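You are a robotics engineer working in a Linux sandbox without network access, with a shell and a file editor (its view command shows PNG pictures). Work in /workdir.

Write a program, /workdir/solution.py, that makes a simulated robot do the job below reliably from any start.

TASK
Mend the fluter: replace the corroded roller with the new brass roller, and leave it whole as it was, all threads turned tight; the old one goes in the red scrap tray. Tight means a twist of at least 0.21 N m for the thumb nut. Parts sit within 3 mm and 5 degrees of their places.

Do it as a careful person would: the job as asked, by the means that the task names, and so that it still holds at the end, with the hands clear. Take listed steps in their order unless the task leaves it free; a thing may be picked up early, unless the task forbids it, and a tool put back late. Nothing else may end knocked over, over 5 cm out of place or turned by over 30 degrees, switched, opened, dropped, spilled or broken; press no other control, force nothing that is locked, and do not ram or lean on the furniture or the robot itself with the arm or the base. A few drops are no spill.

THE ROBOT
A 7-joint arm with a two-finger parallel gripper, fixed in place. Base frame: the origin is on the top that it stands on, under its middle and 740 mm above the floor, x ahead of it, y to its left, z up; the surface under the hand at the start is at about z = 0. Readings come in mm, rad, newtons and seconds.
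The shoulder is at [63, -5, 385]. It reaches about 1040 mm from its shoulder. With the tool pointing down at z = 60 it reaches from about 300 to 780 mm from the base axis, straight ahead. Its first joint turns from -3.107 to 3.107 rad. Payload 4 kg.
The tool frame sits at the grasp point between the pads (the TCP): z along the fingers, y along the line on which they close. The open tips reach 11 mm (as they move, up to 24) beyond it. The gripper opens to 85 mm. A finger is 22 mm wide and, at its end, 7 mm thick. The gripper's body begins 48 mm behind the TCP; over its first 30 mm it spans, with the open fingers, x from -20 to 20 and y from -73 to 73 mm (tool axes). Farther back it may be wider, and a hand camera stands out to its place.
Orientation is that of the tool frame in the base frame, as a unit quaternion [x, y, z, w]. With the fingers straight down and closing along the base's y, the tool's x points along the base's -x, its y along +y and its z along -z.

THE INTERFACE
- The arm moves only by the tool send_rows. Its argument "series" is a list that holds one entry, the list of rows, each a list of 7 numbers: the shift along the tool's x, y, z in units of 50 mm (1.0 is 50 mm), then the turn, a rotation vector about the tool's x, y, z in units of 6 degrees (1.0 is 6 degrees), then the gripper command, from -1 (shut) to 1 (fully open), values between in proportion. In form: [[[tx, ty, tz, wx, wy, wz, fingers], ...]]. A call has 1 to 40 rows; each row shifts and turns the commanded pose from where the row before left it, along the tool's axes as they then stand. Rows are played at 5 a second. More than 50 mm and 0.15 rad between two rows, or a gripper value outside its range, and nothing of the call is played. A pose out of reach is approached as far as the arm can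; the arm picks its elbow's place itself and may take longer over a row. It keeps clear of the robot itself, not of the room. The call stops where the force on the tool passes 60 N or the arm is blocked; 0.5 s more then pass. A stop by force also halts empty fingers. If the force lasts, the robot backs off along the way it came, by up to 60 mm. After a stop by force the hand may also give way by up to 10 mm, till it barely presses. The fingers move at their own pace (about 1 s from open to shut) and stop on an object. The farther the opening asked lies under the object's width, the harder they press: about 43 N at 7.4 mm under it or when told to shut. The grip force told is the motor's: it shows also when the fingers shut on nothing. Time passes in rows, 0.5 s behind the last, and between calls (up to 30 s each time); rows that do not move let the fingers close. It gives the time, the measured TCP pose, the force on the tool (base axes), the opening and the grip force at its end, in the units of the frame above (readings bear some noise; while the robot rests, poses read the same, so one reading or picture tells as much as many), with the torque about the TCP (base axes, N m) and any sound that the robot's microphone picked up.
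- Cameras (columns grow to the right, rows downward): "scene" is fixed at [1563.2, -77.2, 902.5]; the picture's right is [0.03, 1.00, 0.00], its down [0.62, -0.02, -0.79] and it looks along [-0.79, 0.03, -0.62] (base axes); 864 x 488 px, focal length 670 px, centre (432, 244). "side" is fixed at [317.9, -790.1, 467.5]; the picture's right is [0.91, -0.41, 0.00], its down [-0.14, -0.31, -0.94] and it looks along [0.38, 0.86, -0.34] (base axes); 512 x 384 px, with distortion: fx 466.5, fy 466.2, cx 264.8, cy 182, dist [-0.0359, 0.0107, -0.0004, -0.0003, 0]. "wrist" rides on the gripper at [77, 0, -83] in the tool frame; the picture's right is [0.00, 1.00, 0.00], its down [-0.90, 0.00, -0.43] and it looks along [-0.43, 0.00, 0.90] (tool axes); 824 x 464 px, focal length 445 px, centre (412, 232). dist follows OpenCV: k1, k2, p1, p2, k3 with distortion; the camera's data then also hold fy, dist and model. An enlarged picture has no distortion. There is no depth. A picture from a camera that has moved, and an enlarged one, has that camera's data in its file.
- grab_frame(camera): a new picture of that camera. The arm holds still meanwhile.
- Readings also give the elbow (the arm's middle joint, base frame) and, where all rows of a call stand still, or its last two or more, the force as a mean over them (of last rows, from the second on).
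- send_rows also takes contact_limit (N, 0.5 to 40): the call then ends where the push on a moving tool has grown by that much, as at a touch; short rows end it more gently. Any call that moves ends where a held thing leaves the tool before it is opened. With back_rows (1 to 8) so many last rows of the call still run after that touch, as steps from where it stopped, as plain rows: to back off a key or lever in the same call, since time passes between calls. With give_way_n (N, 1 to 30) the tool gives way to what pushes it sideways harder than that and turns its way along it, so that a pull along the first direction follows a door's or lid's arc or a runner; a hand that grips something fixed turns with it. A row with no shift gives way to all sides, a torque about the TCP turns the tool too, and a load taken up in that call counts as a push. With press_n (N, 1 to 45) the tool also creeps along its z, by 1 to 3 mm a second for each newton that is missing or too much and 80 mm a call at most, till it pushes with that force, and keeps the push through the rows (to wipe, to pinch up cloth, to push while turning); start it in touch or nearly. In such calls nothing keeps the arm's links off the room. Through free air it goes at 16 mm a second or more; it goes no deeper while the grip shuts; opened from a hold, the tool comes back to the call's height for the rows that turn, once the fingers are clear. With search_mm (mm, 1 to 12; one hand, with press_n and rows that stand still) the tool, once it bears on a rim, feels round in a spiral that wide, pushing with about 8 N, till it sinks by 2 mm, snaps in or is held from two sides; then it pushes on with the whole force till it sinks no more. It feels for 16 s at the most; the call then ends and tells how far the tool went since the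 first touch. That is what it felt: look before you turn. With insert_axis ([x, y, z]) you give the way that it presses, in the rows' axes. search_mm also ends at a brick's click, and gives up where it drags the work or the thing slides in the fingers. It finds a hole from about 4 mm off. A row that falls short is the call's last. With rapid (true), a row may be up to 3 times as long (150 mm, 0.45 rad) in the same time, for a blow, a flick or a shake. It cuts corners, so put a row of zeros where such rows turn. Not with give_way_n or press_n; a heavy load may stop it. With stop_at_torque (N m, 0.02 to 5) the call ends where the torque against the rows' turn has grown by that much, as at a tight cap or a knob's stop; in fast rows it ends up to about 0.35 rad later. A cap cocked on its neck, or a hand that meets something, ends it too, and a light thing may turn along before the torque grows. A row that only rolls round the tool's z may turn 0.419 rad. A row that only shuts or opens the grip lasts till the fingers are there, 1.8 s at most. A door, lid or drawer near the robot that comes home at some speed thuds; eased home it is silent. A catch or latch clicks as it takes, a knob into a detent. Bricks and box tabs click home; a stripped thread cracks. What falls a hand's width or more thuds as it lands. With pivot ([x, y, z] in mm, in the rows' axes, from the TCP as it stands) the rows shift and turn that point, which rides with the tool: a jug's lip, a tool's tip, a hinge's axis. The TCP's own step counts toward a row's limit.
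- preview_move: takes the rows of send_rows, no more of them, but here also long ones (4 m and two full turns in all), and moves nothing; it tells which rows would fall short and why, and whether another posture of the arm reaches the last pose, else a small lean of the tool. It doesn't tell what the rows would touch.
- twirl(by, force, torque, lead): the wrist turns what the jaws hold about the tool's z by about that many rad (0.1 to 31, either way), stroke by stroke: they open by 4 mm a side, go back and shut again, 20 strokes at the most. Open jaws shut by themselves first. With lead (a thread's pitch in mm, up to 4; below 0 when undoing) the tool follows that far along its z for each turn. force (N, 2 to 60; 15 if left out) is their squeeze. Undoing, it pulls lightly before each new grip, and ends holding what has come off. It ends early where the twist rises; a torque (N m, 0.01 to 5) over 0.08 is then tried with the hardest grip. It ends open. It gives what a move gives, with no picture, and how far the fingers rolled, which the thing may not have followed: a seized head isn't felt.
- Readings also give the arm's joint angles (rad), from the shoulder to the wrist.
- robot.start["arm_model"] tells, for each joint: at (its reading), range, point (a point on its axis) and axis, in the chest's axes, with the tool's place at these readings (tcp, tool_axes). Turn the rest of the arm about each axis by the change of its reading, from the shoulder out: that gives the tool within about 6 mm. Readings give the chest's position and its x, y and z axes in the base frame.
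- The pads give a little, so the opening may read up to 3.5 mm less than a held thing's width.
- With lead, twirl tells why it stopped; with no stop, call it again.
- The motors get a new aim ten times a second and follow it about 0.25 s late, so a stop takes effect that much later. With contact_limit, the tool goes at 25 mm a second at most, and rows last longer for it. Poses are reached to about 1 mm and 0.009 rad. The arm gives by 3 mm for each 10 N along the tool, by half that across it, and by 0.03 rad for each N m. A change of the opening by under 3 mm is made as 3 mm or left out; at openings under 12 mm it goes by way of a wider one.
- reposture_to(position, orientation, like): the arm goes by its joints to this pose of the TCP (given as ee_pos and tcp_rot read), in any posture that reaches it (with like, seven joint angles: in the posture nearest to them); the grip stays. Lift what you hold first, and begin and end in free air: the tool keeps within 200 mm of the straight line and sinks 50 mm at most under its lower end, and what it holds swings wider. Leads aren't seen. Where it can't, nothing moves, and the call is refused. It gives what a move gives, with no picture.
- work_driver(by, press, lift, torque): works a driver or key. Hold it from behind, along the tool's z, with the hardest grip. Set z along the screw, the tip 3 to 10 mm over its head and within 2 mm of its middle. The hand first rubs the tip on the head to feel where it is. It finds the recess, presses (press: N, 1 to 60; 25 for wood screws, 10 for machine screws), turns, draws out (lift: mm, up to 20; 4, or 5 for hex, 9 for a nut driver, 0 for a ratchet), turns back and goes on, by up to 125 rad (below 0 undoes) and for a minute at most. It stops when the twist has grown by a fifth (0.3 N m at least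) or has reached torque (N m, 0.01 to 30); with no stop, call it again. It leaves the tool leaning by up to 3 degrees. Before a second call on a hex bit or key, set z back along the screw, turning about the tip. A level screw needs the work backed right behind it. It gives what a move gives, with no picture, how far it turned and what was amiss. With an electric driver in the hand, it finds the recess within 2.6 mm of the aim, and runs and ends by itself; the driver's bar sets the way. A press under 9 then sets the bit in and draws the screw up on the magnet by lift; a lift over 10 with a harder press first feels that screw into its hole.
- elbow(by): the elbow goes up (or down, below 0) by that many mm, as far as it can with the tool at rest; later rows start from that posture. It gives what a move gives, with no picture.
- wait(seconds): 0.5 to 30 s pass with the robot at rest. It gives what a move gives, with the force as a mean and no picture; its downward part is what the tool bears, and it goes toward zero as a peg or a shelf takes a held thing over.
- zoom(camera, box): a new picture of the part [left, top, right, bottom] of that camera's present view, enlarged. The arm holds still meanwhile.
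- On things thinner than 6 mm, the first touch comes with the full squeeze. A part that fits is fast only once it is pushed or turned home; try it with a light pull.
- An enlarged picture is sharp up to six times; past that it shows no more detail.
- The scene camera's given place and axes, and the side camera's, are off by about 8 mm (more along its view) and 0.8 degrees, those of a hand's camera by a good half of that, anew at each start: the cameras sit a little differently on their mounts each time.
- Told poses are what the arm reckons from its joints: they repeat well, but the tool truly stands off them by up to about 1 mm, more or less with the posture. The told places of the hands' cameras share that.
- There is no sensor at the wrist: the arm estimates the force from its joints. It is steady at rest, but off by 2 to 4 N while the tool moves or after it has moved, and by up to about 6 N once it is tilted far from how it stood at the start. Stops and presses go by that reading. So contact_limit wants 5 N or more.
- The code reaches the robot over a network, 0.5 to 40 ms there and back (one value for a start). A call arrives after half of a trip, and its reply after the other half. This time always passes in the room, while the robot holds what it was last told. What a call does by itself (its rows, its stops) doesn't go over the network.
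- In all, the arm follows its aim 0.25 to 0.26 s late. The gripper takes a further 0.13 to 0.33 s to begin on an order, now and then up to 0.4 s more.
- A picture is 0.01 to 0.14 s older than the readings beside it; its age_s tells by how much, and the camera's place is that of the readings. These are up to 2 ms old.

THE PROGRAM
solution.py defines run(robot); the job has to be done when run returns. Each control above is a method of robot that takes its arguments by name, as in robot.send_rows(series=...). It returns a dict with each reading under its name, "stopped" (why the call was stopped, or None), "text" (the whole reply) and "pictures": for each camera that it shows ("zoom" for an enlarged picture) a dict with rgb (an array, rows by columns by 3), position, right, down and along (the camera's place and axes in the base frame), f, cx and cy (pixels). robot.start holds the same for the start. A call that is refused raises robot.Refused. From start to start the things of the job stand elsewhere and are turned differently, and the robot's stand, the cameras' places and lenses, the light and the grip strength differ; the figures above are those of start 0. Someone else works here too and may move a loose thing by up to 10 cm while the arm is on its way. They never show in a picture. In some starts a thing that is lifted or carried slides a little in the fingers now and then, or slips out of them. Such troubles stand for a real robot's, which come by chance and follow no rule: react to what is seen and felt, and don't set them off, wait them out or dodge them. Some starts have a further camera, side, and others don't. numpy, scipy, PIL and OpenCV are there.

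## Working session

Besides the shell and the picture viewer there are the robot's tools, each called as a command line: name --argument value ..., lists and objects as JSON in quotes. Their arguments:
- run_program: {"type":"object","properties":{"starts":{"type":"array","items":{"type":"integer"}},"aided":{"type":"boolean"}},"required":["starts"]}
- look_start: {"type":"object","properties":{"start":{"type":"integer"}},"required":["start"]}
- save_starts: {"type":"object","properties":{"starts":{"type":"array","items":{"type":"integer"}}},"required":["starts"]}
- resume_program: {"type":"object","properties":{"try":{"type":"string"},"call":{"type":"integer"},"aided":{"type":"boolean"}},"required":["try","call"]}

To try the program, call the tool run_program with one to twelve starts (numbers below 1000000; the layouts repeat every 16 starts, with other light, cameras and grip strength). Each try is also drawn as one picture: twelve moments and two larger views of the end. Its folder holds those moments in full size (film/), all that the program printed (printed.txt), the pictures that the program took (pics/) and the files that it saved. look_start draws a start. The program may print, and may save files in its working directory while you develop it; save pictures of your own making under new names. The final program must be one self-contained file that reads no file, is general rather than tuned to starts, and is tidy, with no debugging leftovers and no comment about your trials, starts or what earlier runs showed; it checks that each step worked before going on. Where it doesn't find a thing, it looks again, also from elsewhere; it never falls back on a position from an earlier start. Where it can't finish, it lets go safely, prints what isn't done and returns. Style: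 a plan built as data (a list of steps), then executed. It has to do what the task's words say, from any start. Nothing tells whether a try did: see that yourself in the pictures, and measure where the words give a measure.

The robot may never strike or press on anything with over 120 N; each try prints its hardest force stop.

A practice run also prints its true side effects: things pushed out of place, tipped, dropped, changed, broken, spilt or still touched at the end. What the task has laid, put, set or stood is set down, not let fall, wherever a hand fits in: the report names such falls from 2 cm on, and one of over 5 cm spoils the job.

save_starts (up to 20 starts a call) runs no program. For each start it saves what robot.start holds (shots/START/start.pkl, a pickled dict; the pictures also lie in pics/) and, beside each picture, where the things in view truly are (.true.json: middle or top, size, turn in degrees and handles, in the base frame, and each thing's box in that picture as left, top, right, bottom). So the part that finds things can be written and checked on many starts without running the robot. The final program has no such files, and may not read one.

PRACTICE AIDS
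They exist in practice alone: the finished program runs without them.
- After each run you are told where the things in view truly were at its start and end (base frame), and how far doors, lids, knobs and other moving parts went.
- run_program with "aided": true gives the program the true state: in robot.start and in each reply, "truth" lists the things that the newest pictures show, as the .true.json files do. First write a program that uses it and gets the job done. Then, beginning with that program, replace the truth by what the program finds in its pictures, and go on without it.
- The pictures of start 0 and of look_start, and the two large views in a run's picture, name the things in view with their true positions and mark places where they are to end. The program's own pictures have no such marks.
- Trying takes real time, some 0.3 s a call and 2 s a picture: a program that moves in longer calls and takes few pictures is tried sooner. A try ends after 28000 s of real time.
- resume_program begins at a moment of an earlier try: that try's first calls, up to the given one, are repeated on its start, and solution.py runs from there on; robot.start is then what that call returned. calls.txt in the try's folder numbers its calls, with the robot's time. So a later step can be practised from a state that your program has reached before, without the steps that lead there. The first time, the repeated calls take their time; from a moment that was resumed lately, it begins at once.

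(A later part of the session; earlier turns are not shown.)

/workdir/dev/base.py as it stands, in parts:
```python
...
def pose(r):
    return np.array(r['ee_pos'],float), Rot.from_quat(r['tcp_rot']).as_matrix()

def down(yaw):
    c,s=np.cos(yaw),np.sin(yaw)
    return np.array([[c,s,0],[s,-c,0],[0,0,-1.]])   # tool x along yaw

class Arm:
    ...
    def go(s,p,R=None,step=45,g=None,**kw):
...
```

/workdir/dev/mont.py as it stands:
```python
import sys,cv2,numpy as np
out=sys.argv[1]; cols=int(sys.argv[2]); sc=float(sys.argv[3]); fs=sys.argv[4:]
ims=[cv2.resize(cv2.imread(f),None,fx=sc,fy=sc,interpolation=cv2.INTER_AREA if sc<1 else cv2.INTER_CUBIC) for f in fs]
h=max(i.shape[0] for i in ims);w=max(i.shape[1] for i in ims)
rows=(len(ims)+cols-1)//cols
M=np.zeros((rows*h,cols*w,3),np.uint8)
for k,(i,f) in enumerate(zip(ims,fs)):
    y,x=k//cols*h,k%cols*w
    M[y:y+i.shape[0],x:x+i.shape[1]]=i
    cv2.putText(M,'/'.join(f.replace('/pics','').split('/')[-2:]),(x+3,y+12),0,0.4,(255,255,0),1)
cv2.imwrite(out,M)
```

```bash
cd /workdir; d=$(ls -d runs/* | tail -1); cat $d/printed.txt; ls $d/pics/*.png
```

```text
go [336.1 411.2 328.7] -> [336.2 410.9 328.9] err [ 0.1 -0.3  0.2] ang [0. 0. 0.] None [1.2, 0.6, 1.2] 85.2 [0.874, 0.511, -0.164, 1.44, 0.086, 1.199, 2.094] [] 1.1
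go [470. 320. 300.] -> [470.5 320.3 299. ] err [ 0.5  0.3 -1. ] ang [-0.0028  0.      0.    ] None [0.5, 1.4, 0.7] 85.2 [0.81, 0.592, 0.251, 1.403, -0.148, 1.168, 1.03] [] 4.0
go [487. 375. 160.] -> [486.2 375.4 160.8] err [-0.8  0.4  0.8] ang [-0.     -0.0028  0.    ] None [0.6, 0.4, 0.6] 44.0 [0.84, 0.859, 0.218, 1.374, -0.202, 0.93, 0.997] [] 5.4
go [487. 375. 124.] -> [486.7 375.1 124.4] err [-0.3  0.1  0.4] ang [0.0057 0.0028 0.0014] None [-0.3, 1.1, 2.7] 44.0 [0.822, 0.915, 0.195, 1.389, -0.213, 0.857, 1.011] [] 7.4
go [487. 375. 124.] -> [487.3 375.  124.3] err [0.3 0.  0.3] ang [-0.0014 -0.0042  0.    ] None [0.4, 1.4, 1.9] 44.0 [0.829, 0.916, 0.202, 1.388, -0.208, 0.857, 1.002] [] 8.1
clock: 84.8 | ee_pos: [486.2, 375.0, 127.6] | tcp_rot: [-0.424, 0.906, -0.003, 0.001] | ft_force: [0.6, 1.6, 1.0] | mean force: [0.78, 1.61, 1.08] | ft_torque: [-0.26, 0.14, 0.14] | width: 44.8 | gripper_force: 0.0 | joint angles: [0.353, 1.051, -0.745, 1.367, 0.771, 1.023, 2.768] | fingers rolled: -15.01 | strokes: 6
clock: 155.6 | ee_pos: [486.6, 374.8, 130.9] | tcp_rot: [-0.424, 0.906, 0.006, 0.004] | ft_force: [0.7, 1.9, 0.8] | mean force: [0.69, 1.9, 0.85] | ft_torque: [-0.43, 0.15, 0.11] | width: 44.8 | gripper_force: 0.0 | joint angles: [0.309, 1.072, -0.827, 1.375, 0.833, 1.045, 2.735] | fingers rolled: -12.566 | strokes: 5
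clock: 225.6 | ee_pos: [486.9, 374.6, 137.9] | tcp_rot: [-0.426, 0.905, 0.009, 0.001] | ft_force: [0.0, 0.8, -0.7] | ft_torque: [-0.2, -0.04, -0.04] | width: 30.0 | gripper_force: 38.2 | joint angles: [0.293, 1.073, -0.857, 1.367, 0.838, 1.072, 2.742] | fingers rolled: -12.566 | strokes: 5 | stopped: it has come off its thread and is still held
go [486.9 374.6 167.9] -> [486.4 374.9 168.9] err [-0.5  0.3  1. ] ang [0. 0. 0.] None [0.8, 0.9, -1.0] 30.0 [0.286, 1.031, -0.883, 1.347, 0.805, 1.126, 2.761] [] 226.7
[{'name': 'thumb nut', 'centre': [453.0, 265.0, 106.0], 'size': [30.0, 30.0, 14.0], 'yaw': 90.0, 'tilt': 0, 'foot_top_z': [99.0, 113.0]}, {'name': 'thumb nut', 'centre': [487.0, 375.0, 149.0], 'size': [30.0, 30.0, 14.0], 'yaw': -131.0, 'tilt': 2, 'foot_top_z': [142.0, 157.0]}]
runs/003_start4/pics/000_scene.png
runs/003_start4/pics/000_side.png
runs/003_start4/pics/000_wrist.png
runs/003_start4/pics/007_wrist.png
runs/003_start4/pics/010_wrist.png
runs/003_start4/pics/013_wrist.png
runs/003_start4/pics/016_wrist.png
runs/003_start4/pics/017_zoom.png
runs/003_start4/pics/019_wrist.png
runs/003_start4/pics/020_zoom.png
```

```bash
cd /workdir/runs/003_start4/pics; python3 /workdir/dev/mont.py /tmp/m.png 2 1 007_wrist.png 013_wrist.png 019_wrist.png 020_zoom.png; cat ../calls.txt
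```

```text
1 1.1 s send_rows
2 4.0 s send_rows
3 5.4 s send_rows
4 7.4 s send_rows
5 8.1 s send_rows
6 8.1 s grab_frame
7 84.8 s twirl
8 84.8 s grab_frame
9 155.6 s twirl
10 155.6 s grab_frame
11 225.6 s twirl
12 225.6 s grab_frame
13 225.6 s zoom
14 226.7 s send_rows
15 226.7 s grab_frame
16 226.8 s zoom
```

View /tmp/m.png

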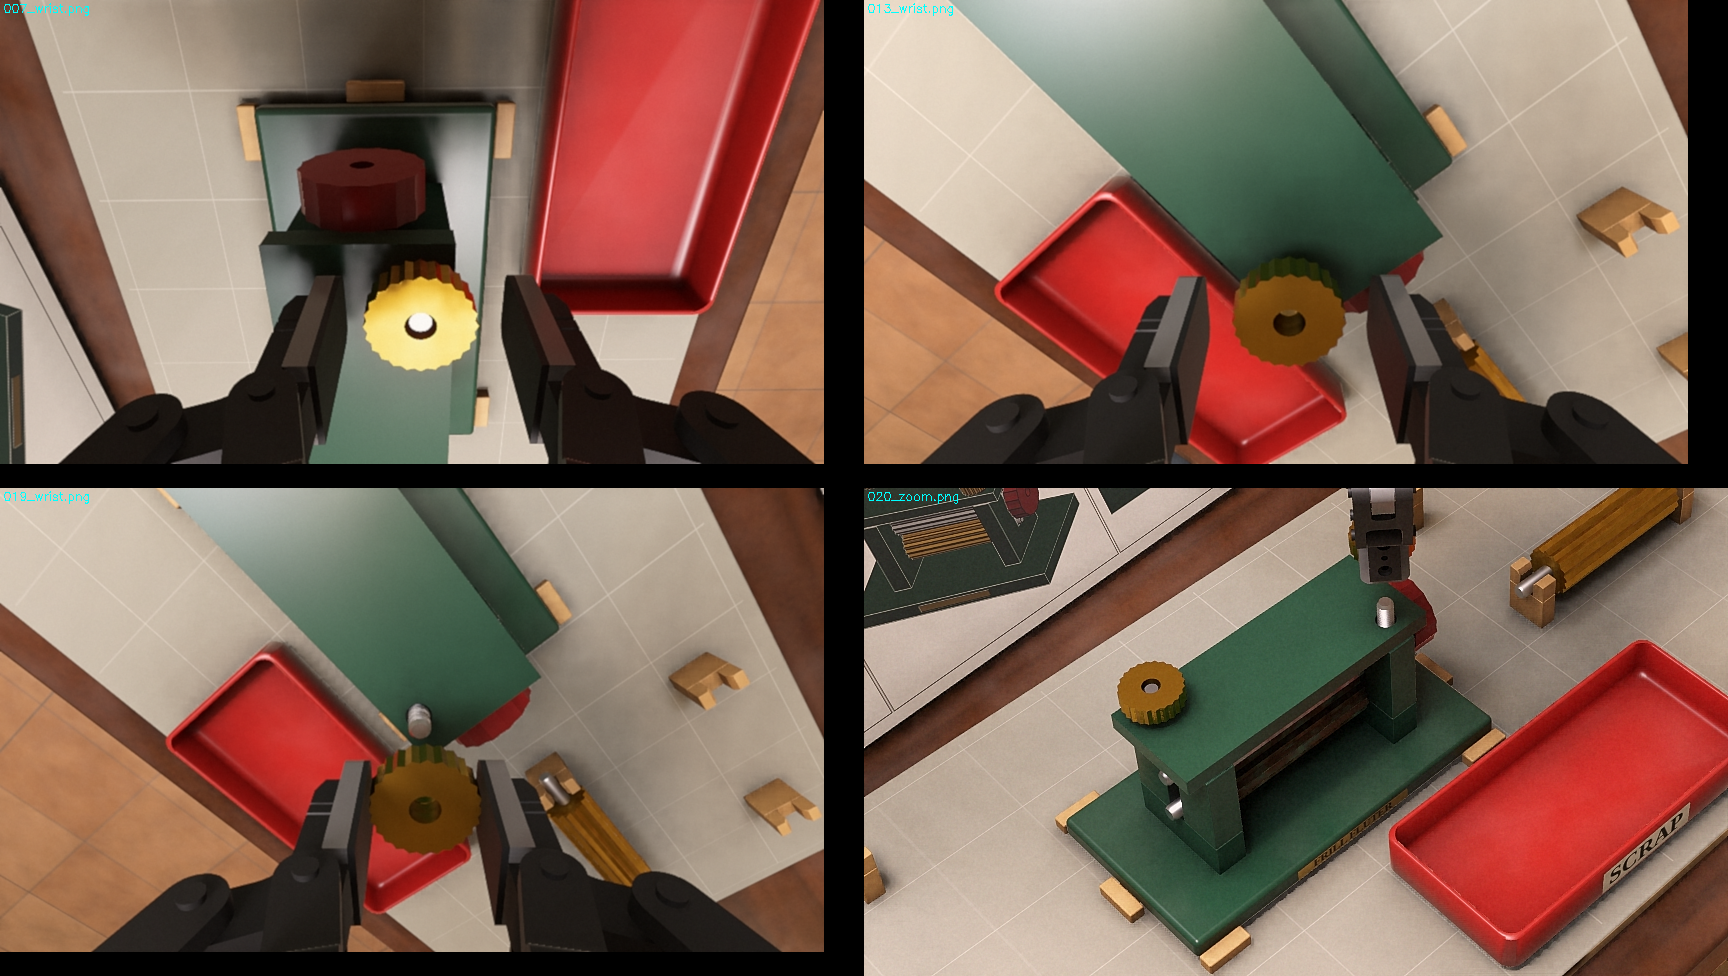

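```bash
cd /workdir; cat dev/base.py > solution.py; cat >> solution.py <<'E'
def run(robot):
    a=Arm(robot)
    O=np.array([470,320,0.]);U=np.array([0,1,0.]);V=np.array([-1,0,0.]);Z=np.array([0,0,1.])
    W=lambda u,v,z:O+u*U+v*V+z*Z
    G=lambda w: w/85*2-1
    def raw(rows,tag,**kw):
        r=robot.send_rows(series=[rows],**kw); a.r=r; a.p,a.R=pose(r)
        print(tag,r['ee_pos'],r['tcp_rot'],r['ft_force'],r.get('mean force'),r['width'],r['gripper_force'],r['stopped'],r['clock'])
    a.go(a.p+[0,0,60])
    R=down(np.pi/2)
    a.go(W(0,0,300),R)
    a.go(W(-150,-100,150),R)
    for k in range(3): raw([[0,0,0,0,0,0,1]]*2,'still')
    for k in range(5): raw([[0.3/50,0,0,0,0,0,1]],'+0.3y')
    for k in range(5): raw([[-0.3/50,0,0,0,0,0,1]],'-0.3y')
    for k in range(2): raw([[0,0,0,0,0,0,1]]*2,'still')
    for k in range(4): a.go(W(-150,-100,100),R)
    for k in range(4): a.go(W(-150,-100,60),R,step=10)
    for w in (85,54,30,26,0):
        a.go(W(-150,-100,45),R,g=G(w))
        raw([[0,0,0,0,0,0,G(w)]]*3,'still')
        robot.grab_frame(camera='wrist')
        raw([[0,0,1/50,0,0,0,G(w)]]*35,'touch',contact_limit=6)
        print(a.r['text'])
        raw([[0,0,0,0,0,0,G(w)]]*3,'still')
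        for k in range(3): raw([[0,0,-1/50,0,0,0,G(w)]]+[[0,0,0,0,0,0,G(w)]]*2,'up1')
    a.go(W(-150,-100,150),R)
    raw([[0,0,0,0,0,4,-1]]*5,'roll')
    raw([[0,0,0,0,0,-4,-1]]*10,'roll')
    print(a.r['text'])
E
```

```text
(no output)
```

run_program --starts '[4]'

```text
start 4: the program ran to its end; ended at 86 s after 69 calls; force stops 0; side effects: none; picture: runs/004_start4/film.png
truly, at the start (base frame, mm): new brass roller middle [476.0, 545.0, 33.0], turned 90.0 degrees; top roller middle [469.0, 329.0, 72.0], turned 90.0 degrees; green yoke middle [470.0, 320.0, 88.0], turned 90.0 degrees; thumb nut middle [453.0, 265.0, 106.0], turned 90.0 degrees; thumb nut middle [487.0, 375.0, 106.0], turned 90.0 degrees; corroded roller middle [470.0, 320.0, 46.0], turned 90.0 degrees; red scrap tray top [583.0, 410.0, 13.0], turned 89.0 degrees; fluter leaflet middle [197.0, 302.0, 133.0], turned 94.0 degrees; fluter frame middle [470.0, 320.0, 60.0], turned 90.0 degrees; fluter work board middle [485.0, 320.0, 20.0], turned 90.0 degrees; red scrap tray middle [583.0, 410.0, 22.0], turned 89.0 degrees
truly, at the end (base frame, mm): new brass roller middle [476.0, 545.0, 33.0], turned 90.0 degrees; top roller middle [469.0, 329.0, 72.0], turned 90.0 degrees; green yoke middle [470.0, 320.0, 88.0], turned 90.0 degrees; thumb nut middle [453.0, 265.0, 106.0], turned 90.0 degrees; thumb nut middle [487.0, 375.0, 106.0], turned 90.0 degrees; corroded roller middle [470.0, 320.0, 46.0], turned 90.0 degrees; red scrap tray top [583.0, 410.0, 13.0], turned 89.0 degrees; fluter frame middle [470.0, 320.0, 60.0], turned 90.0 degrees; fluter work board middle [485.0, 320.0, 20.0], turned 90.0 degrees; red scrap tray middle [583.0, 410.0, 22.0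], turned 89.0 degrees; fluter leaflet middle [197.0, 302.0, 133.0], turned 94.0 degrees
 [0.9, 1.6, 1.0] [0.82, 1.67, 1.06] 26.4 0.1 None 67.3
up1 [570.2, 170.0, 35.3] [0.708, 0.706, -0.001, 0.001] [-0.1, 1.5, 0.7] [-0.07, 1.56, 0.73] 26.4 0.1 None 68.4
go [570. 170.  45.] -> [569.8 170.   44.8] err [-0.2  0.  -0.2] ang [-0.0028  0.     -0.0028] None [1.9, 1.0, 0.7] 0.0 [0.403, 1.005, 0.14, 1.522, -0.197, 0.628, 1.398] [] 69.6
still [569.8, 170.0, 44.8] [0.708, 0.706, -0.001, 0.001] [1.9, 1.0, 0.6] [1.89, 0.97, 0.67] 0.0 26.9 None 70.7
touch [569.7, 169.9, 32.6] [0.708, 0.706, -0.001, 0.001] [0.9, 0.4, 2.0] None 0.0 27.4 stopped in row 16: the force on the tool changed by as much as was asked; the commanded pose now lies on the row's line, as far along as the tool got 74.4
clock: 74.4
ee_pos: [569.7, 169.9, 32.6]
tcp_rot: [0.708, 0.706, -0.001, 0.001]
ft_force: [0.9, 0.4, 2.0]
ft_torque: [-0.15, 0.13, 0.16]
width: 0.0
gripper_force: 27.4
joint angles: [0.4, 1.03, 0.134, 1.518, -0.195, 0.609, 1.398]
elbow: [395.0, 134.9, 601.0]
joints allow a turn about the tool's z of: [5.061, -2.618]
chest position: [0.0, -0.0, 384.7]
chest axes: [[1.0, 0.0, 0.0], [0.0, 1.0, 0.0], [0.0, 0.0, 1.0]]
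stopped in row 16: the force on the tool changed by as much as was asked; the commanded pose now lies on the row's line, as far along as the tool got
still [569.9, 169.9, 32.6] [0.708, 0.706, -0.001, 0.001] [0.9, 0.5, 2.0] [0.79, 0.43, 2.04] 0.0 27.3 None 75.5
up1 [570.0, 170.2, 33.6] [0.708, 0.706, -0.001, 0.001] [0.7, 0.9, 1.2] [0.73, 0.89, 1.28] 0.0 27.4 None 76.6
up1 [569.9, 169.9, 34.6] [0.708, 0.706, -0.001, 0.001] [0.4, 1.1, 1.1] [0.48, 1.1, 1.22] 0.0 27.2 None 77.7
up1 [570.0, 169.9, 35.5] [0.708, 0.706, -0.001, 0.001] [0.4, 0.7, 1.0] [0.37, 0.67, 1.02] 0.0 27.0 None 78.8
go [570. 170. 150.] -> [569.9 169.5 150.2] err [-0.1 -0.5  0.2] ang [0.0057 0.0028 0.0057] None [1.2, 0.5, 0.5] 0.0 [0.398, 0.817, 0.141, 1.504, -0.145, 0.833, 1.372] [] 79.9
roll [570.3, 170.3, 150.1] [0.966, -0.259, -0.001, -0.002] [1.0, 1.5, -0.1] None 0.0 27.2 None 82.1
roll [570.4, 169.8, 150.4] [-0.262, 0.965, 0.002, -0.002] [1.3, 0.9, 1.5] None 0.0 27.3 None 85.7
clock: 85.7
ee_pos: [570.4, 169.8, 150.4]
tcp_rot: [-0.262, 0.965, 0.002, -0.002]
ft_force: [1.3, 0.9, 1.5]
ft_torque: [-0.27, 0.2, 0.1]
width: 0.0
gripper_force: 27.3
joint angles: [-0.229, 1.168, -1.164, 1.47, 1.096, 1.243, 2.597]
elbow: [432.0, -97.1, 555.8]
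joints allow a turn about the tool's z of: [6.283, -0.524]
chest position: [0.0, -0.0, 384.7]
chest axes: [[1.0, -0.0001, 0.0], [0.0001, 1.0, 0.0], [0.0, 0.0, 1.0]]
```

```bash
cd /workdir; d=$(ls -d runs/* | tail -1); grep -v -E '^(chest|elbow|tcp_rot|ee_pos|clock|width|gripper_f|ft_)' $d/printed.txt | cut -c1-170| head -75
```

```text
go [336.1 411.2 328.7] -> [336.5 411.  328.8] err [ 0.4 -0.2  0.1] ang [0.002 0.    0.   ] None [1.1, 0.6, 0.4] 85.2 [0.873, 0.511, -0.164, 1.438, 0.086, 1.197, 2.094] []
go [470. 320. 300.] -> [469.3 320.3 299.8] err [-0.7  0.3 -0.2] ang [0.     0.0028 0.0028] None [0.9, 1.7, 0.8] 85.2 [0.813, 0.588, 0.257, 1.407, -0.155, 1.168, 1.035] []
go [570. 170. 150.] -> [570.9 169.  150.3] err [ 0.9 -1.   0.3] ang [-0.0042 -0.0014 -0.0057] None [1.4, 1.1, 1.0] 85.2 [0.449, 0.82, 0.22, 1.506, -0.213, 0.838, 1.414] [
still [570.9, 169.0, 151.0] [0.709, 0.705, 0.0, 0.002] [0.7, 1.0, 0.3] [0.79, 0.91, 0.36] 85.2 0.0 None 6.7
still [570.9, 168.9, 150.9] [0.709, 0.705, 0.0, 0.002] [0.7, 0.9, 0.2] [0.73, 0.95, 0.29] 85.2 0.1 None 7.6
still [570.9, 169.0, 150.9] [0.709, 0.705, 0.0, 0.002] [0.7, 0.9, 0.3] [0.73, 0.95, 0.26] 85.2 0.0 None 8.5
+0.3y [570.9, 168.9, 150.9] [0.709, 0.705, 0.0, 0.002] [0.8, 1.0, 0.2] None 85.2 0.0 None 9.2
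+0.3y [570.1, 169.7, 150.8] [0.709, 0.705, 0.0, 0.002] [1.7, 0.8, 1.1] None 85.2 0.1 None 9.9
+0.3y [570.2, 169.7, 150.9] [0.709, 0.705, 0.0, 0.002] [1.7, 0.8, 1.1] None 85.2 0.1 None 10.6
+0.3y [570.9, 170.4, 150.9] [0.709, 0.705, 0.0, 0.002] [0.5, 1.4, 1.5] None 85.2 0.1 None 11.3
+0.3y [570.8, 170.4, 150.6] [0.709, 0.705, 0.0, 0.002] [0.2, 1.1, 1.9] None 85.2 0.0 None 12.0
-0.3y [570.8, 170.5, 150.7] [0.709, 0.705, 0.0, 0.002] [0.2, 1.2, 1.9] None 85.2 0.1 None 12.7
-0.3y [570.8, 170.5, 150.7] [0.709, 0.705, 0.0, 0.002] [0.2, 1.1, 1.9] None 85.2 0.2 None 13.4
-0.3y [570.2, 169.5, 150.8] [0.709, 0.705, 0.0, 0.002] [1.3, 1.2, 1.4] None 85.2 0.2 None 14.1
-0.3y [570.2, 169.6, 150.8] [0.709, 0.705, 0.0, 0.002] [1.3, 1.3, 1.4] None 85.2 0.0 None 14.8
-0.3y [570.2, 169.5, 150.7] [0.709, 0.705, 0.0, 0.002] [1.3, 1.2, 1.3] None 85.2 0.0 None 15.5
still [570.2, 169.5, 150.8] [0.709, 0.705, 0.0, 0.002] [1.4, 1.3, 1.4] [1.37, 1.24, 1.37] 85.2 0.1 None 16.4
still [570.2, 169.5, 150.8] [0.709, 0.705, 0.0, 0.002] [1.4, 1.2, 1.3] [1.38, 1.22, 1.36] 85.2 0.2 None 17.3
go [570. 170. 100.] -> [570.5 169.8 100. ] err [ 0.5 -0.2  0. ] ang [0.0014 0.0014 0.0014] None [0.5, 0.7, 0.9] 85.2 [0.428, 0.906, 0.188, 1.52, -0.222, 0.738, 1.428] [] 
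go [570. 170. 100.] -> [570.4 169.7 100.3] err [ 0.4 -0.3  0.3] ang [0.0014 0.0014 0.0014] None [0.4, 0.8, 0.6] 85.2 [0.428, 0.904, 0.188, 1.522, -0.222, 0.737, 1.428] []
go [570. 170. 100.] -> [569.1 169.7 100.4] err [-0.9 -0.3  0.4] ang [0.     0.     0.0014] None [1.8, 0.6, 1.4] 85.2 [0.429, 0.902, 0.188, 1.527, -0.222, 0.733, 1.428] []
go [570. 170. 100.] -> [570.9 170.1  98.7] err [ 0.9  0.1 -1.3] ang [0.0014 0.0014 0.0014] None [-0.2, 0.6, 1.5] 85.2 [0.428, 0.909, 0.188, 1.518, -0.222, 0.737, 1.426] [
go [570. 170.  60.] -> [569.5 170.2  60.4] err [-0.5  0.2  0.4] ang [-0.0071 -0.0042 -0.0057] None [0.1, 1.0, 2.4] 85.2 [0.426, 0.976, 0.175, 1.529, -0.227, 0.654, 1.417]
go [570. 170.  60.] -> [569.8 170.4  59.9] err [-0.2  0.4 -0.1] ang [0.     0.0028 0.0028] None [0.3, 0.8, 2.3] 85.2 [0.415, 0.979, 0.166, 1.522, -0.225, 0.661, 1.429] []
go [570. 170.  60.] -> [570.  170.1  59.9] err [ 0.   0.1 -0.1] ang [0.     0.0028 0.0028] None [0.3, 0.9, 2.5] 85.2 [0.415, 0.979, 0.166, 1.522, -0.225, 0.661, 1.431] []
go [570. 170.  60.] -> [570.9 169.2  60.7] err [ 0.9 -0.8  0.7] ang [ 0.0057 -0.0028  0.0014] None [0.1, 1.5, 1.2] 85.2 [0.408, 0.974, 0.161, 1.531, -0.229, 0.649, 1.436]
go [570. 170.  45.] -> [570.7 170.1  44.7] err [ 0.7  0.1 -0.3] ang [-0.0042 -0.0014 -0.0028] None [-0.1, 0.9, 0.2] 85.2 [0.417, 1.007, 0.162, 1.52, -0.229, 0.63, 1.422] 
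still [569.4, 170.2, 44.5] [0.708, 0.706, -0.001, 0.002] [0.8, 0.7, 0.9] [0.71, 0.75, 0.72] 85.2 0.0 None 25.5
touch [570.0, 170.0, 19.5] [0.708, 0.706, -0.001, 0.001] [-0.4, 0.8, 3.0] None 85.2 0.1 stopped in row 29: the force on the tool changed by as much as was asked; the comm
joint angles: [0.408, 1.056, 0.148, 1.511, -0.229, 0.592, 1.424]
joints allow a turn about the tool's z of: [5.061, -2.618]
stopped in row 29: the force on the tool changed by as much as was asked; the commanded pose now lies on the row's line, as far along as the tool got
still [570.1, 170.0, 19.5] [0.708, 0.706, -0.001, 0.002] [-0.5, 0.8, 2.7] [-0.51, 0.85, 2.82] 85.2 0.3 None 32.9
up1 [570.1, 170.1, 20.7] [0.708, 0.706, -0.001, 0.002] [0.0, 0.4, 2.0] [0.08, 0.44, 2.08] 85.2 0.1 None 34.0
up1 [569.8, 170.3, 22.0] [0.708, 0.706, -0.001, 0.002] [0.5, 1.1, 2.0] [0.41, 0.94, 1.88] 85.2 0.1 None 35.1
up1 [569.8, 170.3, 21.9] [0.708, 0.706, -0.001, 0.002] [0.5, 1.1, 2.0] [0.45, 1.1, 2.01] 85.2 0.0 None 36.2
go [570. 170.  45.] -> [569.4 170.2  45.4] err [-0.6  0.2  0.4] ang [-0.0042 -0.0014 -0.0028] None [0.7, 1.1, 1.5] 54.4 [0.412, 1.004, 0.154, 1.525, -0.216, 0.628, 1.414]
still [569.4, 170.1, 45.3] [0.708, 0.706, -0.001, 0.002] [0.7, 1.1, 1.6] [0.72, 1.09, 1.59] 54.4 0.0 None 38.5
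touch [569.7, 170.0, 28.8] [0.708, 0.706, -0.001, 0.001] [1.2, 0.6, 3.4] None 54.4 0.1 stopped in row 21: the force on the tool changed by as much as was asked; the comma
joint angles: [0.405, 1.037, 0.145, 1.517, -0.216, 0.604, 1.414]
joints allow a turn about the tool's z of: [5.061, -2.618]
stopped in row 21: the force on the tool changed by as much as was asked; the commanded pose now lies on the row's line, as far along as the tool got
still [569.7, 170.0, 28.8] [0.708, 0.706, -0.001, 0.001] [1.1, 0.6, 3.2] [1.14, 0.55, 3.27] 54.4 0.6 None 44.4
up1 [569.8, 170.1, 29.9] [0.708, 0.706, -0.001, 0.002] [1.2, 1.7, 1.9] [1.28, 1.49, 1.98] 54.4 0.0 None 45.5
up1 [570.0, 169.7, 30.8] [0.708, 0.706, -0.001, 0.002] [1.6, 1.7, 1.2] [1.46, 1.61, 1.31] 54.4 0.0 None 46.6
up1 [569.8, 169.9, 31.8] [0.708, 0.706, -0.001, 0.002] [1.5, 1.4, 0.2] [1.49, 1.45, 0.4] 54.4 0.2 None 47.7
go [570. 170.  45.] -> [569.3 169.6  44.8] err [-0.7 -0.4 -0.2] ang [ 0.0085 -0.0028  0.0057] None [1.3, 1.1, -0.1] 30.4 [0.393, 1.004, 0.134, 1.529, -0.209, 0.62, 1.426]
still [569.2, 169.5, 44.6] [0.705, 0.709, 0.003, -0.003] [1.2, 1.1, -0.2] [1.25, 1.12, -0.17] 30.4 0.0 None 50.0
touch [569.8, 170.1, 32.1] [0.705, 0.709, 0.003, -0.003] [-0.3, 1.5, 2.9] None 30.4 0.1 stopped in row 16: the force on the tool changed by as much as was asked; the comm
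joint angles: [0.391, 1.028, 0.129, 1.522, -0.209, 0.602, 1.426]
joints allow a turn about the tool's z of: [5.061, -2.618]
stopped in row 16: the force on the tool changed by as much as was asked; the commanded pose now lies on the row's line, as far along as the tool got
still [569.8, 170.0, 32.1] [0.705, 0.709, 0.003, -0.003] [-0.3, 1.4, 2.6] [-0.25, 1.46, 2.62] 30.4 0.2 None 54.8
up1 [569.9, 169.9, 33.5] [0.705, 0.709, 0.004, -0.002] [-0.2, 1.5, 0.8] [-0.2, 1.46, 0.95] 30.4 0.1 None 55.9
up1 [569.7, 169.8, 34.4] [0.705, 0.709, 0.004, -0.002] [0.3, 1.0, 0.4] [0.22, 1.05, 0.44] 30.4 0.1 None 57.0
up1 [569.8, 170.0, 35.4] [0.705, 0.709, 0.004, -0.002] [0.4, 0.7, 0.1] [0.39, 0.84, 0.01] 30.4 0.1 None 58.1
go [570. 170.  45.] -> [569.8 170.2  44.3] err [-0.2  0.2 -0.7] ang [-0.0028  0.     -0.0028] None [0.7, 1.2, 0.4] 26.4 [0.407, 1.007, 0.145, 1.522, -0.202, 0.628, 1.403]
still [569.8, 170.2, 44.4] [0.708, 0.706, -0.001, 0.001] [0.7, 1.1, 0.4] [0.74, 1.14, 0.41] 26.4 0.0 None 60.4
touch [570.1, 170.0, 32.6] [0.708, 0.706, -0.001, 0.001] [1.4, 1.7, 3.2] None 26.4 0.0 stopped in row 16: the force on the tool changed by as much as was asked; the comma
joint angles: [0.401, 1.03, 0.138, 1.517, -0.202, 0.609, 1.403]
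joints allow a turn about the tool's z of: [5.061, -2.618]
stopped in row 16: the force on the tool changed by as much as was asked; the commanded pose now lies on the row's line, as far along as the tool got
still [570.1, 170.0, 32.6] [0.708, 0.706, -0.001, 0.001] [1.3, 1.6, 3.0] [1.34, 1.64, 3.0] 26.4 0.2 None 65.1
up1 [570.1, 170.1, 33.6] [0.708, 0.706, -0.001, 0.001] [1.0, 1.8, 2.2] [0.92, 1.74, 2.18] 26.4 0.1 None 66.2
up1 [570.2, 170.0, 34.6] [0.708, 0.706, -0.001, 0.001] [0.9, 1.6, 1.0] [0.82, 1.67, 1.06] 26.4 0.1 None 67.3
up1 [570.2, 170.0, 35.3] [0.708, 0.706, -0.001, 0.001] [-0.1, 1.5, 0.7] [-0.07, 1.56, 0.73] 26.4 0.1 None 68.4
go [570. 170.  45.] -> [569.8 170.   44.8] err [-0.2  0.  -0.2] ang [-0.0028  0.     -0.0028] None [1.9, 1.0, 0.7] 0.0 [0.403, 1.005, 0.14, 1.522, -0.197, 0.628, 1.398] [
still [569.8, 170.0, 44.8] [0.708, 0.706, -0.001, 0.001] [1.9, 1.0, 0.6] [1.89, 0.97, 0.67] 0.0 26.9 None 70.7
touch [569.7, 169.9, 32.6] [0.708, 0.706, -0.001, 0.001] [0.9, 0.4, 2.0] None 0.0 27.4 stopped in row 16: the force on the tool changed by as much as was asked; the comma
joint angles: [0.4, 1.03, 0.134, 1.518, -0.195, 0.609, 1.398]
joints allow a turn about the tool's z of: [5.061, -2.618]
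stopped in row 16: the force on the tool changed by as much as was asked; the commanded pose now lies on the row's line, as far along as the tool got
still [569.9, 169.9, 32.6] [0.708, 0.706, -0.001, 0.001] [0.9, 0.5, 2.0] [0.79, 0.43, 2.04] 0.0 27.3 None 75.5
up1 [570.0, 170.2, 33.6] [0.708, 0.706, -0.001, 0.001] [0.7, 0.9, 1.2] [0.73, 0.89, 1.28] 0.0 27.4 None 76.6
up1 [569.9, 169.9, 34.6] [0.708, 0.706, -0.001, 0.001] [0.4, 1.1, 1.1] [0.48, 1.1, 1.22] 0.0 27.2 None 77.7
```

```bash
cd /workdir; cat > dev/base.py <<'E'
import numpy as np, cv2, json, pickle
from scipy.spatial.transform import Rotation as Rot

def pose(r):
    return np.array(r['ee_pos'],float), Rot.from_quat(r['tcp_rot']).as_matrix()

def down(yaw):
    c,s=np.cos(yaw),np.sin(yaw)
    return np.array([[c,s,0],[s,-c,0],[0,0,-1.]])   # tool x along yaw
G=lambda w: float(np.clip(w/85*2-1,-1,1))
def short(r): return ' | '.join(l for l in r['text'].split('\n') if not l.startswith(('chest','elbow','truth','joints allow')))
class Arm:
    def __init__(s,robot,w=85):
        s.robot=robot; s.r=robot.start; s.p,s.R=pose(s.r); s.g=G(w); s.n=0
    def sync(s,r):
        s.r=r; s.p,s.R=pose(r)
    def rows(s,p,R,step=45,ang=0.14):
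        rv=Rot.from_matrix(s.R.T@R).as_rotvec()
        n=max(1,int(np.ceil(np.linalg.norm(p-s.p)/step)),int(np.ceil(np.linalg.norm(rv)/ang)))
        out=[];Rc=s.R.copy();d=(p-s.p)/n;dR=Rot.from_rotvec(rv/n).as_matrix()
        for i in range(n):
            out.append(list(Rc.T@d/50)+list(np.degrees(rv/n)/6)+[s.g]);Rc=Rc@dR
        return [[float(x) for x in o] for o in out]
    def go(s,p,R=None,step=45,w=None,quiet=False,**kw):
        R=s.R if R is None else R; p=np.array(p,float)
        if w is not None: s.g=G(w)
        rows=s.rows(p,R,step)
        for i in range(0,len(rows),40):
            s.r=s.robot.send_rows(series=[rows[i:i+40]],**kw)
            if s.r['stopped']: break
        q,Q=pose(s.r)
        if s.r['stopped']:
            d=p-s.p; d/=np.linalg.norm(d)+1e-9
            s.p=s.p+d*((q-s.p)@d)
        else: s.p,s.R=p,R
        if not quiet: print('go',np.round(p,1),'err',np.round(q-p,1),'ang',np.round(Rot.from_matrix(Q@R.T).as_rotvec(),3),(s.r['stopped'] or '')[:40],s.r['ft_force'],s.r['width'],s.r['clock'])
        return s.r
    def grip(s,w):
        s.g=G(w); s.r=s.robot.send_rows(series=[[[0,0,0,0,0,0,s.g]]*3])
        print('grip',w,s.r['width'],s.r['gripper_force'],s.r['ft_force'],s.r['ee_pos'])
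    def snap(s,name,box=None,cam='wrist'):
        r=s.robot.grab_frame(camera=cam) if box is None else s.robot.zoom(camera=cam,box=box)
        pic=list(r['pictures'].values())[0]
        d=dict(pic=pic,p=s.r['ee_pos'],q=s.r['tcp_rot'],width=s.r['width'],truth=r.get('truth'))
        pickle.dump(d,open(f'v_{name}.pkl','wb')); cv2.imwrite(f'v_{name}.png',pic['rgb'][...,::-1])
        return r
    def aim(s,target,yaw,pitch,dist):
        # camera looks at target from direction yaw (camera side), pitch from vertical
        R=down(yaw)@Rot.from_rotvec([0,-(pitch-0.4445),0]).as_matrix()
        al=R@np.array([-0.43,0,0.903])
        cam=target-al*dist
        return cam-R@np.array([77,0,-83.]),R
def tr(r,name): return [(t['centre'],t['yaw'],t['tilt']) for t in r['truth'] if t['name']==name and 'centre' in t]
E
cat dev/base.py > solution.py; cat >> solution.py <<'E'
def run(robot):
    a=Arm(robot,22)
    O=np.array([470,320,0.]);U=np.array([0,1,0.]);V=np.array([-1,0,0.]);Z=np.array([0,0,1.])
    W=lambda u,v,z:O+u*U+v*V+z*Z
    R=down(np.pi/2)
    a.go(W(55,-17,170),R)
    a.go(W(-60,-110,170),R)
    a.go(W(-60,-110,45),R)
    a.go(W(-60,-110,25),R,step=1,contact_limit=6)
    a.grip(44)
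    a.go(W(-60,-110,170),R)
    u,v=-55,17
    a.go(W(u,v,160),R)
    a.go(W(u,v,123.5),R,step=2)
    for k in range(4):
        r=robot.twirl(by=-31,force=15,lead=-1.5,torque=1.0); print(short(r))
        r2=robot.grab_frame(camera='wrist'); print(tr(r2,'thumb nut'))
        if r['gripper_force']>3 : break
    a.sync(r); a.g=G(22)
    a.go(a.p+[0,0,30],step=10)
    a.go(W(u,v,170),R)
    a.go(W(-130,-110,170),R)
    a.go(W(-130,-110,45),R)
    a.go(W(-130,-110,25),R,step=1,contact_limit=6)
    a.grip(44)
    a.go(W(-130,-110,200),R)
    a.go(W(0,0,200),R,w=85)
    a.snap('yoke_on')
E
```

```text
(no output)
```

resume_program --try "runs/003_start4" --call 14 --aided true

```text
start 4: the program ran to its end; ended at 526 s after 25 calls; force stops 0; side effects: none; picture: runs/005_start4/film.png
truly, at the start (base frame, mm): new brass roller middle [476.0, 545.0, 33.0], turned 90.0 degrees; top roller middle [469.0, 329.0, 72.0], turned 90.0 degrees; green yoke middle [470.0, 320.0, 88.0], turned 90.0 degrees; thumb nut middle [453.0, 265.0, 106.0], turned 90.0 degrees; thumb nut middle [487.0, 375.0, 106.0], turned 90.0 degrees; corroded roller middle [470.0, 320.0, 46.0], turned 90.0 degrees; red scrap tray top [583.0, 410.0, 13.0], turned 89.0 degrees; fluter leaflet middle [197.0, 302.0, 133.0], turned 94.0 degrees; fluter frame middle [470.0, 320.0, 60.0], turned 90.0 degrees; fluter work board middle [485.0, 320.0, 20.0], turned 90.0 degrees; red scrap tray middle [583.0, 410.0, 22.0], turned 89.0 degrees
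truly, at the end (base frame, mm): new brass roller middle [476.0, 545.0, 33.0], turned 90.0 degrees; top roller middle [469.0, 329.0, 72.0], turned 90.0 degrees; green yoke middle [470.0, 320.0, 88.0], turned 90.0 degrees; thumb nut middle [453.0, 265.0, 114.0], turned -123.0 degrees; thumb nut middle [580.0, 260.0, 16.0], turned 88.0 degrees; corroded roller middle [470.0, 320.0, 46.0], turned 90.0 degrees; red scrap tray top [583.0, 410.0, 13.0], turned 89.0 degrees; fluter frame middle [470.0, 320.0, 60.0], turned 90.0 degrees; fluter work board middle [485.0, 320.0, 20.0], turned 90.0 degrees; red scrap tray middle [583.0, 410.0, 22.0], turned 89.0 degrees; fluter leaflet middle [197.0, 302.0, 133.0], turned 94.0 degrees
, 1.1] 44.0 240.4
go [453.  265.  123.5] err [-0.1 -0.2  0.2] ang [-0.    -0.003  0.003]  [1.7, 2.5, 2.0] 44.0 244.8
clock: 320.2 | ee_pos: [452.7, 265.4, 126.7] | tcp_rot: [-0.501, 0.866, 0.004, 0.004] | ft_force: [0.2, 1.2, -0.1] | mean force: [0.24, 1.18, -0.08] | ft_torque: [-0.17, 0.06, 0.1] | width: 44.4 | gripper_force: 0.1 | joint angles: [0.037, 1.007, -0.944, 1.742, 0.998, 0.941, 2.784] | fingers rolled: -15.184 | strokes: 6
[([453.0, 265.0, 109.0], -120.0, 0), ([580.0, 260.0, 16.0], 88.0, 0)]
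clock: 389.9 | ee_pos: [452.8, 265.2, 129.1] | tcp_rot: [-0.498, 0.867, 0.007, 0.0] | ft_force: [-0.1, 0.5, 1.7] | mean force: [0.0, 0.53, 1.64] | ft_torque: [-0.12, -0.02, 0.02] | width: 44.8 | gripper_force: 0.1 | joint angles: [0.028, 1.016, -0.963, 1.731, 0.993, 0.963, 2.789] | fingers rolled: -12.566 | strokes: 5
[([453.0, 265.0, 111.0], -121.0, 0), ([580.0, 260.0, 16.0], 88.0, 0)]
clock: 461.3 | ee_pos: [452.2, 265.1, 132.5] | tcp_rot: [-0.492, 0.87, 0.002, -0.002] | ft_force: [-0.2, 0.8, 2.1] | mean force: [-0.09, 0.99, 1.36] | ft_torque: [-0.16, -0.02, 0.07] | width: 44.8 | gripper_force: 0.0 | joint angles: [0.037, 1.007, -0.96, 1.726, 0.986, 0.976, 2.775] | fingers rolled: -12.566 | strokes: 5
[([453.0, 265.0, 114.0], -123.0, 0), ([580.0, 260.0, 16.0], 88.0, 0)]
clock: 513.5 | ee_pos: [452.5, 264.2, 133.7] | tcp_rot: [0.711, 0.703, -0.001, 0.0] | ft_force: [-0.4, 1.2, 0.4] | mean force: [-0.47, 1.2, 0.4] | ft_torque: [-0.21, -0.11, 0.03] | width: 44.8 | gripper_force: 0.0 | joint angles: [0.367, 0.782, -0.347, 1.744, 0.384, 0.686, 0.637] | fingers rolled: -3.142 | strokes: 5 | stopped: it turns too hard, or the strokes slip, at about 0.59 N m
[([453.0, 265.0, 114.0], -123.0, 0), ([580.0, 260.0, 16.0], 88.0, 0)]
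go [452.5 264.2 163.7] err [-0.6  0.2 -0.1] ang [0. 0. 0.]  [0.6, 1.9, 0.3] 22.0 514.6
go [453. 265. 170.] err [-0.3  0.   0. ] ang [ 0.     0.003 -0.003]  [0.6, 1.0, -0.3] 22.0 515.3
go [580. 190. 170.] err [ 0.9  1.  -0.7] ang [ 0.003  0.006 -0.003]  [0.2, 1.9, 1.5] 22.0 516.6
go [580. 190.  45.] err [ 0.2  0.9 -0.7] ang [ 0.     0.003 -0.003]  [0.2, 1.4, 2.3] 22.0 517.7
go [580. 190.  25.] err [0.3 0.9 7.7] ang [ 0.     0.003 -0.003] stopped in row 16: the force on the tool [0.7, 1.7, 2.7] 21.6 521.5
grip 44 43.6 0.2 [1.0, 1.8, 2.4] [580.3, 190.9, 32.7]
go [580. 190. 200.] err [0.  0.8 0.9] ang [ 0.001  0.001 -0.003]  [-0.1, 0.9, 1.4] 43.6 524.6
go [470. 320. 200.] err [-0.2  0.4  0.4] ang [0.003 0.003 0.001]  [0.1, 1.9, 1.0] 85.2 526.4
```

```bash
cd /workdir; cat runs/005_start4/calls.txt | tr '\n' ';'; head -12 runs/005_start4/printed.txt | cut -c1-200; ls runs/005_start4/pics/*.png
```

```text
1 1.1 s send_rows;2 4.0 s send_rows;3 5.4 s send_rows;4 7.4 s send_rows;5 8.1 s send_rows;6 8.1 s grab_frame;7 84.8 s twirl;8 84.8 s grab_frame;9 155.6 s twirl;10 155.6 s grab_frame;11 225.6 s twirl;12 225.6 s grab_frame;13 225.6 s zoom;14 226.7 s send_rows;15 230.8 s send_rows;16 232.2 s send_rows;17 233.2 s send_rows;18 236.6 s send_rows;19 238.1 s send_rows;20 239.2 s send_rows;21 240.4 s send_rows;22 244.8 s send_rows;23 320.2 s twirl;24 320.2 s grab_frame;25 389.9 s twirl;26 389.9 s grab_frame;27 461.3 s twirl;28 461.3 s grab_frame;29 513.5 s twirl;30 513.5 s grab_frame;31 514.6 s send_rows;32 515.3 s send_rows;33 516.6 s send_rows;34 517.7 s send_rows;35 521.5 s send_rows;36 523.1 s send_rows;37 524.6 s send_rows;38 526.4 s send_rows;39 526.4 s grab_frame;go [487. 375. 170.] err [-0.3  0.   1. ] ang [-0.    -0.003  0.003]  [1.1, 1.0, -0.1] 30.0 230.8
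go [580. 260. 170.] err [-0.6  0.1  0.3] ang [ 0.003 -0.     0.003]  [0.3, 2.3, 0.9] 30.0 232.2
go [580. 260.  45.] err [0.  0.5 0.9] ang [-0.    -0.003  0.003]  [0.0, 1.2, 1.7] 30.0 233.2
go [580. 260.  25.] err [-0.4  0.3 10.5] ang [-0.    -0.003  0.003] stopped in row 14: the force on the tool [0.8, 1.9, 1.8] 30.0 236.6
grip 44 44.0 0.1 [1.0, 2.0, 1.7] [579.6, 260.4, 35.5]
go [580. 260. 170.] err [ 0.2 -0.1  0.3] ang [ 0.001 -0.004  0.003]  [1.5, 1.2, 0.8] 44.0 239.2
go [453. 265. 160.] err [-0.7  0.   0.5] ang [-0.    -0.003  0.003]  [1.3, 0.3, 1.1] 44.0 240.4
go [453.  265.  123.5] err [-0.1 -0.2  0.2] ang [-0.    -0.003  0.003]  [1.7, 2.5, 2.0] 44.0 244.8
clock: 320.2 | ee_pos: [452.7, 265.4, 126.7] | tcp_rot: [-0.501, 0.866, 0.004, 0.004] | ft_force: [0.2, 1.2, -0.1] | mean force: [0.24, 1.18, -0.08] | ft_torque: [-0.17, 0.06, 0.1] | width: 44.4 | gri
[([453.0, 265.0, 109.0], -120.0, 0), ([580.0, 260.0, 16.0], 88.0, 0)]
clock: 389.9 | ee_pos: [452.8, 265.2, 129.1] | tcp_rot: [-0.498, 0.867, 0.007, 0.0] | ft_force: [-0.1, 0.5, 1.7] | mean force: [0.0, 0.53, 1.64] | ft_torque: [-0.12, -0.02, 0.02] | width: 44.8 | gripp
[([453.0, 265.0, 111.0], -121.0, 0), ([580.0, 260.0, 16.0], 88.0, 0)]
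runs/005_start4/pics/031_wrist.png
runs/005_start4/pics/034_wrist.png
runs/005_start4/pics/037_wrist.png
runs/005_start4/pics/040_wrist.png
runs/005_start4/pics/049_wrist.png
```

```bash
cd /workdir; cat dev/base.py > solution.py; cat >> solution.py <<'E'
def run(robot):
    a=Arm(robot,44)
    def raw(rows,tag,**kw):
        r=robot.send_rows(series=[rows],**kw); a.sync(r)
        print(tag,r['ee_pos'],r['tcp_rot'],r['ft_force'],r['ft_torque'],r['width'],r['gripper_force'],r['stopped'],r['clock'])
    def nut(): print(tr(robot.grab_frame(camera='wrist'),'thumb nut'))
    nut()
    g=G(26)
    raw([[0,0,0,0,0,0,g]]*4,'shut')
    for k in range(4):
        raw([[0,0,-1/50,0,0,0,g]]+[[0,0,0,0,0,0,g]]*2,'up')
    nut()
    for k in range(5):
        raw([[0,0,0,0,0,-1,g]]*3+[[0,0,0,0,0,0,g]]*2,'ccw')
    nut()
    for k in range(4):
        raw([[0,0,-2/50,0,0,0,g]]+[[0,0,0,0,0,0,g]]*2,'up')
    nut()
E
```

```text
(no output)
```

resume_program --try "runs/005_start4" --call 28 --aided true

```text
start 4: the program ran to its end; ended at 479 s after 18 calls; force stops 0; side effects: fl nut0 is still touched; picture: runs/006_start4/film.png
truly, at the start (base frame, mm): new brass roller middle [476.0, 545.0, 33.0], turned 90.0 degrees; top roller middle [469.0, 329.0, 72.0], turned 90.0 degrees; green yoke middle [470.0, 320.0, 88.0], turned 90.0 degrees; thumb nut middle [453.0, 265.0, 106.0], turned 90.0 degrees; thumb nut middle [487.0, 375.0, 106.0], turned 90.0 degrees; corroded roller middle [470.0, 320.0, 46.0], turned 90.0 degrees; red scrap tray top [583.0, 410.0, 13.0], turned 89.0 degrees; fluter leaflet middle [197.0, 302.0, 133.0], turned 94.0 degrees; fluter frame middle [470.0, 320.0, 60.0], turned 90.0 degrees; fluter work board middle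 [485.0, 320.0, 20.0], turned 90.0 degrees; red scrap tray middle [583.0, 410.0, 22.0], turned 89.0 degrees
truly, at the end (base frame, mm): new brass roller middle [476.0, 545.0, 33.0], turned 90.0 degrees; top roller middle [469.0, 329.0, 72.0], turned 90.0 degrees; green yoke middle [470.0, 320.0, 88.0], turned 90.0 degrees; thumb nut middle [453.0, 263.0, 125.0], turned -92.0 degrees; thumb nut middle [580.0, 260.0, 16.0], turned 88.0 degrees; corroded roller middle [470.0, 320.0, 46.0], turned 90.0 degrees; red scrap tray top [583.0, 410.0, 13.0], turned 89.0 degrees; fluter frame middle [470.0, 320.0, 60.0], turned 90.0 degrees; fluter work board middle [485.0, 320.0, 20.0], turned 90.0 degrees; red scrap tray middle [583.0, 410.0, 22.0], turned 89.0 degrees; fluter leaflet middle [197.0, 302.0, 133.0], turned 94.0 degrees
[([453.0, 265.0, 114.0], -123.0, 0), ([580.0, 260.0, 16.0], 88.0, 0)]
shut [452.4, 265.0, 132.5] [-0.492, 0.87, 0.001, -0.002] [-0.3, 0.8, 2.3] [-0.19, -0.03, 0.08] 30.0 18.1 None 463.2
up [452.3, 265.5, 134.1] [-0.492, 0.87, 0.001, -0.002] [0.3, 0.8, 0.2] [-0.25, -0.04, 0.13] 30.0 17.8 None 465.1
up [452.6, 265.1, 134.7] [-0.492, 0.87, 0.001, -0.002] [-0.1, 0.4, -0.4] [-0.12, -0.02, 0.1] 30.0 17.8 None 466.9
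up [452.6, 265.1, 134.8] [-0.492, 0.87, 0.001, -0.002] [-0.2, 0.4, -0.3] [-0.12, -0.03, 0.1] 30.0 18.2 None 468.0
up [452.5, 265.3, 136.6] [-0.492, 0.87, 0.001, -0.002] [-0.1, 0.1, 0.1] [-0.09, -0.02, 0.01] 30.0 17.8 None 469.1
[([453.0, 265.0, 118.0], -123.0, 0), ([580.0, 260.0, 16.0], 88.0, 0)]
ccw [453.0, 265.0, 136.0] [-0.623, 0.782, 0.001, -0.002] [0.9, 1.3, 0.1] [-0.26, 0.08, 0.01] 30.0 18.1 None 470.6
ccw [452.9, 264.9, 136.3] [-0.706, 0.708, 0.001, -0.001] [0.0, 1.5, 2.1] [-0.29, -0.02, 0.19] 30.0 18.1 None 472.1
ccw [453.1, 264.1, 136.4] [-0.706, 0.708, 0.001, -0.001] [-0.2, 1.6, 2.8] [-0.03, 0.02, 0.11] 30.0 17.8 None 472.9
ccw [453.1, 264.1, 136.4] [-0.706, 0.708, 0.002, -0.001] [-0.2, 2.3, 2.8] [-0.01, 0.01, 0.1] 30.0 17.9 None 473.6
ccw [453.0, 264.1, 136.4] [-0.706, 0.708, 0.002, -0.001] [-0.2, 2.6, 2.9] [-0.01, 0.0, 0.1] 30.0 18.0 None 474.2
[([453.0, 264.0, 117.0], -92.0, 0), ([580.0, 260.0, 16.0], 88.0, 0)]
up [453.0, 263.7, 137.8] [-0.706, 0.708, 0.001, -0.001] [0.5, 1.2, 1.5] [-0.21, 0.08, 0.21] 30.0 17.7 None 475.4
up [453.0, 263.5, 139.3] [-0.706, 0.708, 0.001, -0.001] [0.2, 1.1, 0.2] [-0.17, 0.04, 0.09] 30.0 18.0 None 476.5
up [453.0, 263.5, 142.3] [-0.706, 0.708, 0.001, -0.001] [0.5, 0.7, 0.1] [-0.18, -0.03, 0.02] 30.0 17.3 None 477.6
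up [453.1, 263.6, 143.9] [-0.706, 0.708, 0.001, -0.001] [0.5, 1.5, -0.9] [-0.21, 0.03, -0.07] 30.0 17.8 None 478.7
[([453.0, 263.0, 125.0], -92.0, 0), ([580.0, 260.0, 16.0], 88.0, 0)]
```

```bash
cd /workdir; d=$(ls -d runs/* | tail -1); head -12 $d/printed.txt | cut -c1-200
```

```text
[([453.0, 265.0, 114.0], -123.0, 0), ([580.0, 260.0, 16.0], 88.0, 0)]
shut [452.4, 265.0, 132.5] [-0.492, 0.87, 0.001, -0.002] [-0.3, 0.8, 2.3] [-0.19, -0.03, 0.08] 30.0 18.1 None 463.2
up [452.3, 265.5, 134.1] [-0.492, 0.87, 0.001, -0.002] [0.3, 0.8, 0.2] [-0.25, -0.04, 0.13] 30.0 17.8 None 465.1
up [452.6, 265.1, 134.7] [-0.492, 0.87, 0.001, -0.002] [-0.1, 0.4, -0.4] [-0.12, -0.02, 0.1] 30.0 17.8 None 466.9
up [452.6, 265.1, 134.8] [-0.492, 0.87, 0.001, -0.002] [-0.2, 0.4, -0.3] [-0.12, -0.03, 0.1] 30.0 18.2 None 468.0
up [452.5, 265.3, 136.6] [-0.492, 0.87, 0.001, -0.002] [-0.1, 0.1, 0.1] [-0.09, -0.02, 0.01] 30.0 17.8 None 469.1
[([453.0, 265.0, 118.0], -123.0, 0), ([580.0, 260.0, 16.0], 88.0, 0)]
ccw [453.0, 265.0, 136.0] [-0.623, 0.782, 0.001, -0.002] [0.9, 1.3, 0.1] [-0.26, 0.08, 0.01] 30.0 18.1 None 470.6
ccw [452.9, 264.9, 136.3] [-0.706, 0.708, 0.001, -0.001] [0.0, 1.5, 2.1] [-0.29, -0.02, 0.19] 30.0 18.1 None 472.1
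ccw [453.1, 264.1, 136.4] [-0.706, 0.708, 0.001, -0.001] [-0.2, 1.6, 2.8] [-0.03, 0.02, 0.11] 30.0 17.8 None 472.9
ccw [453.1, 264.1, 136.4] [-0.706, 0.708, 0.002, -0.001] [-0.2, 2.3, 2.8] [-0.01, 0.01, 0.1] 30.0 17.9 None 473.6
ccw [453.0, 264.1, 136.4] [-0.706, 0.708, 0.002, -0.001] [-0.2, 2.6, 2.9] [-0.01, 0.0, 0.1] 30.0 18.0 None 474.2
```

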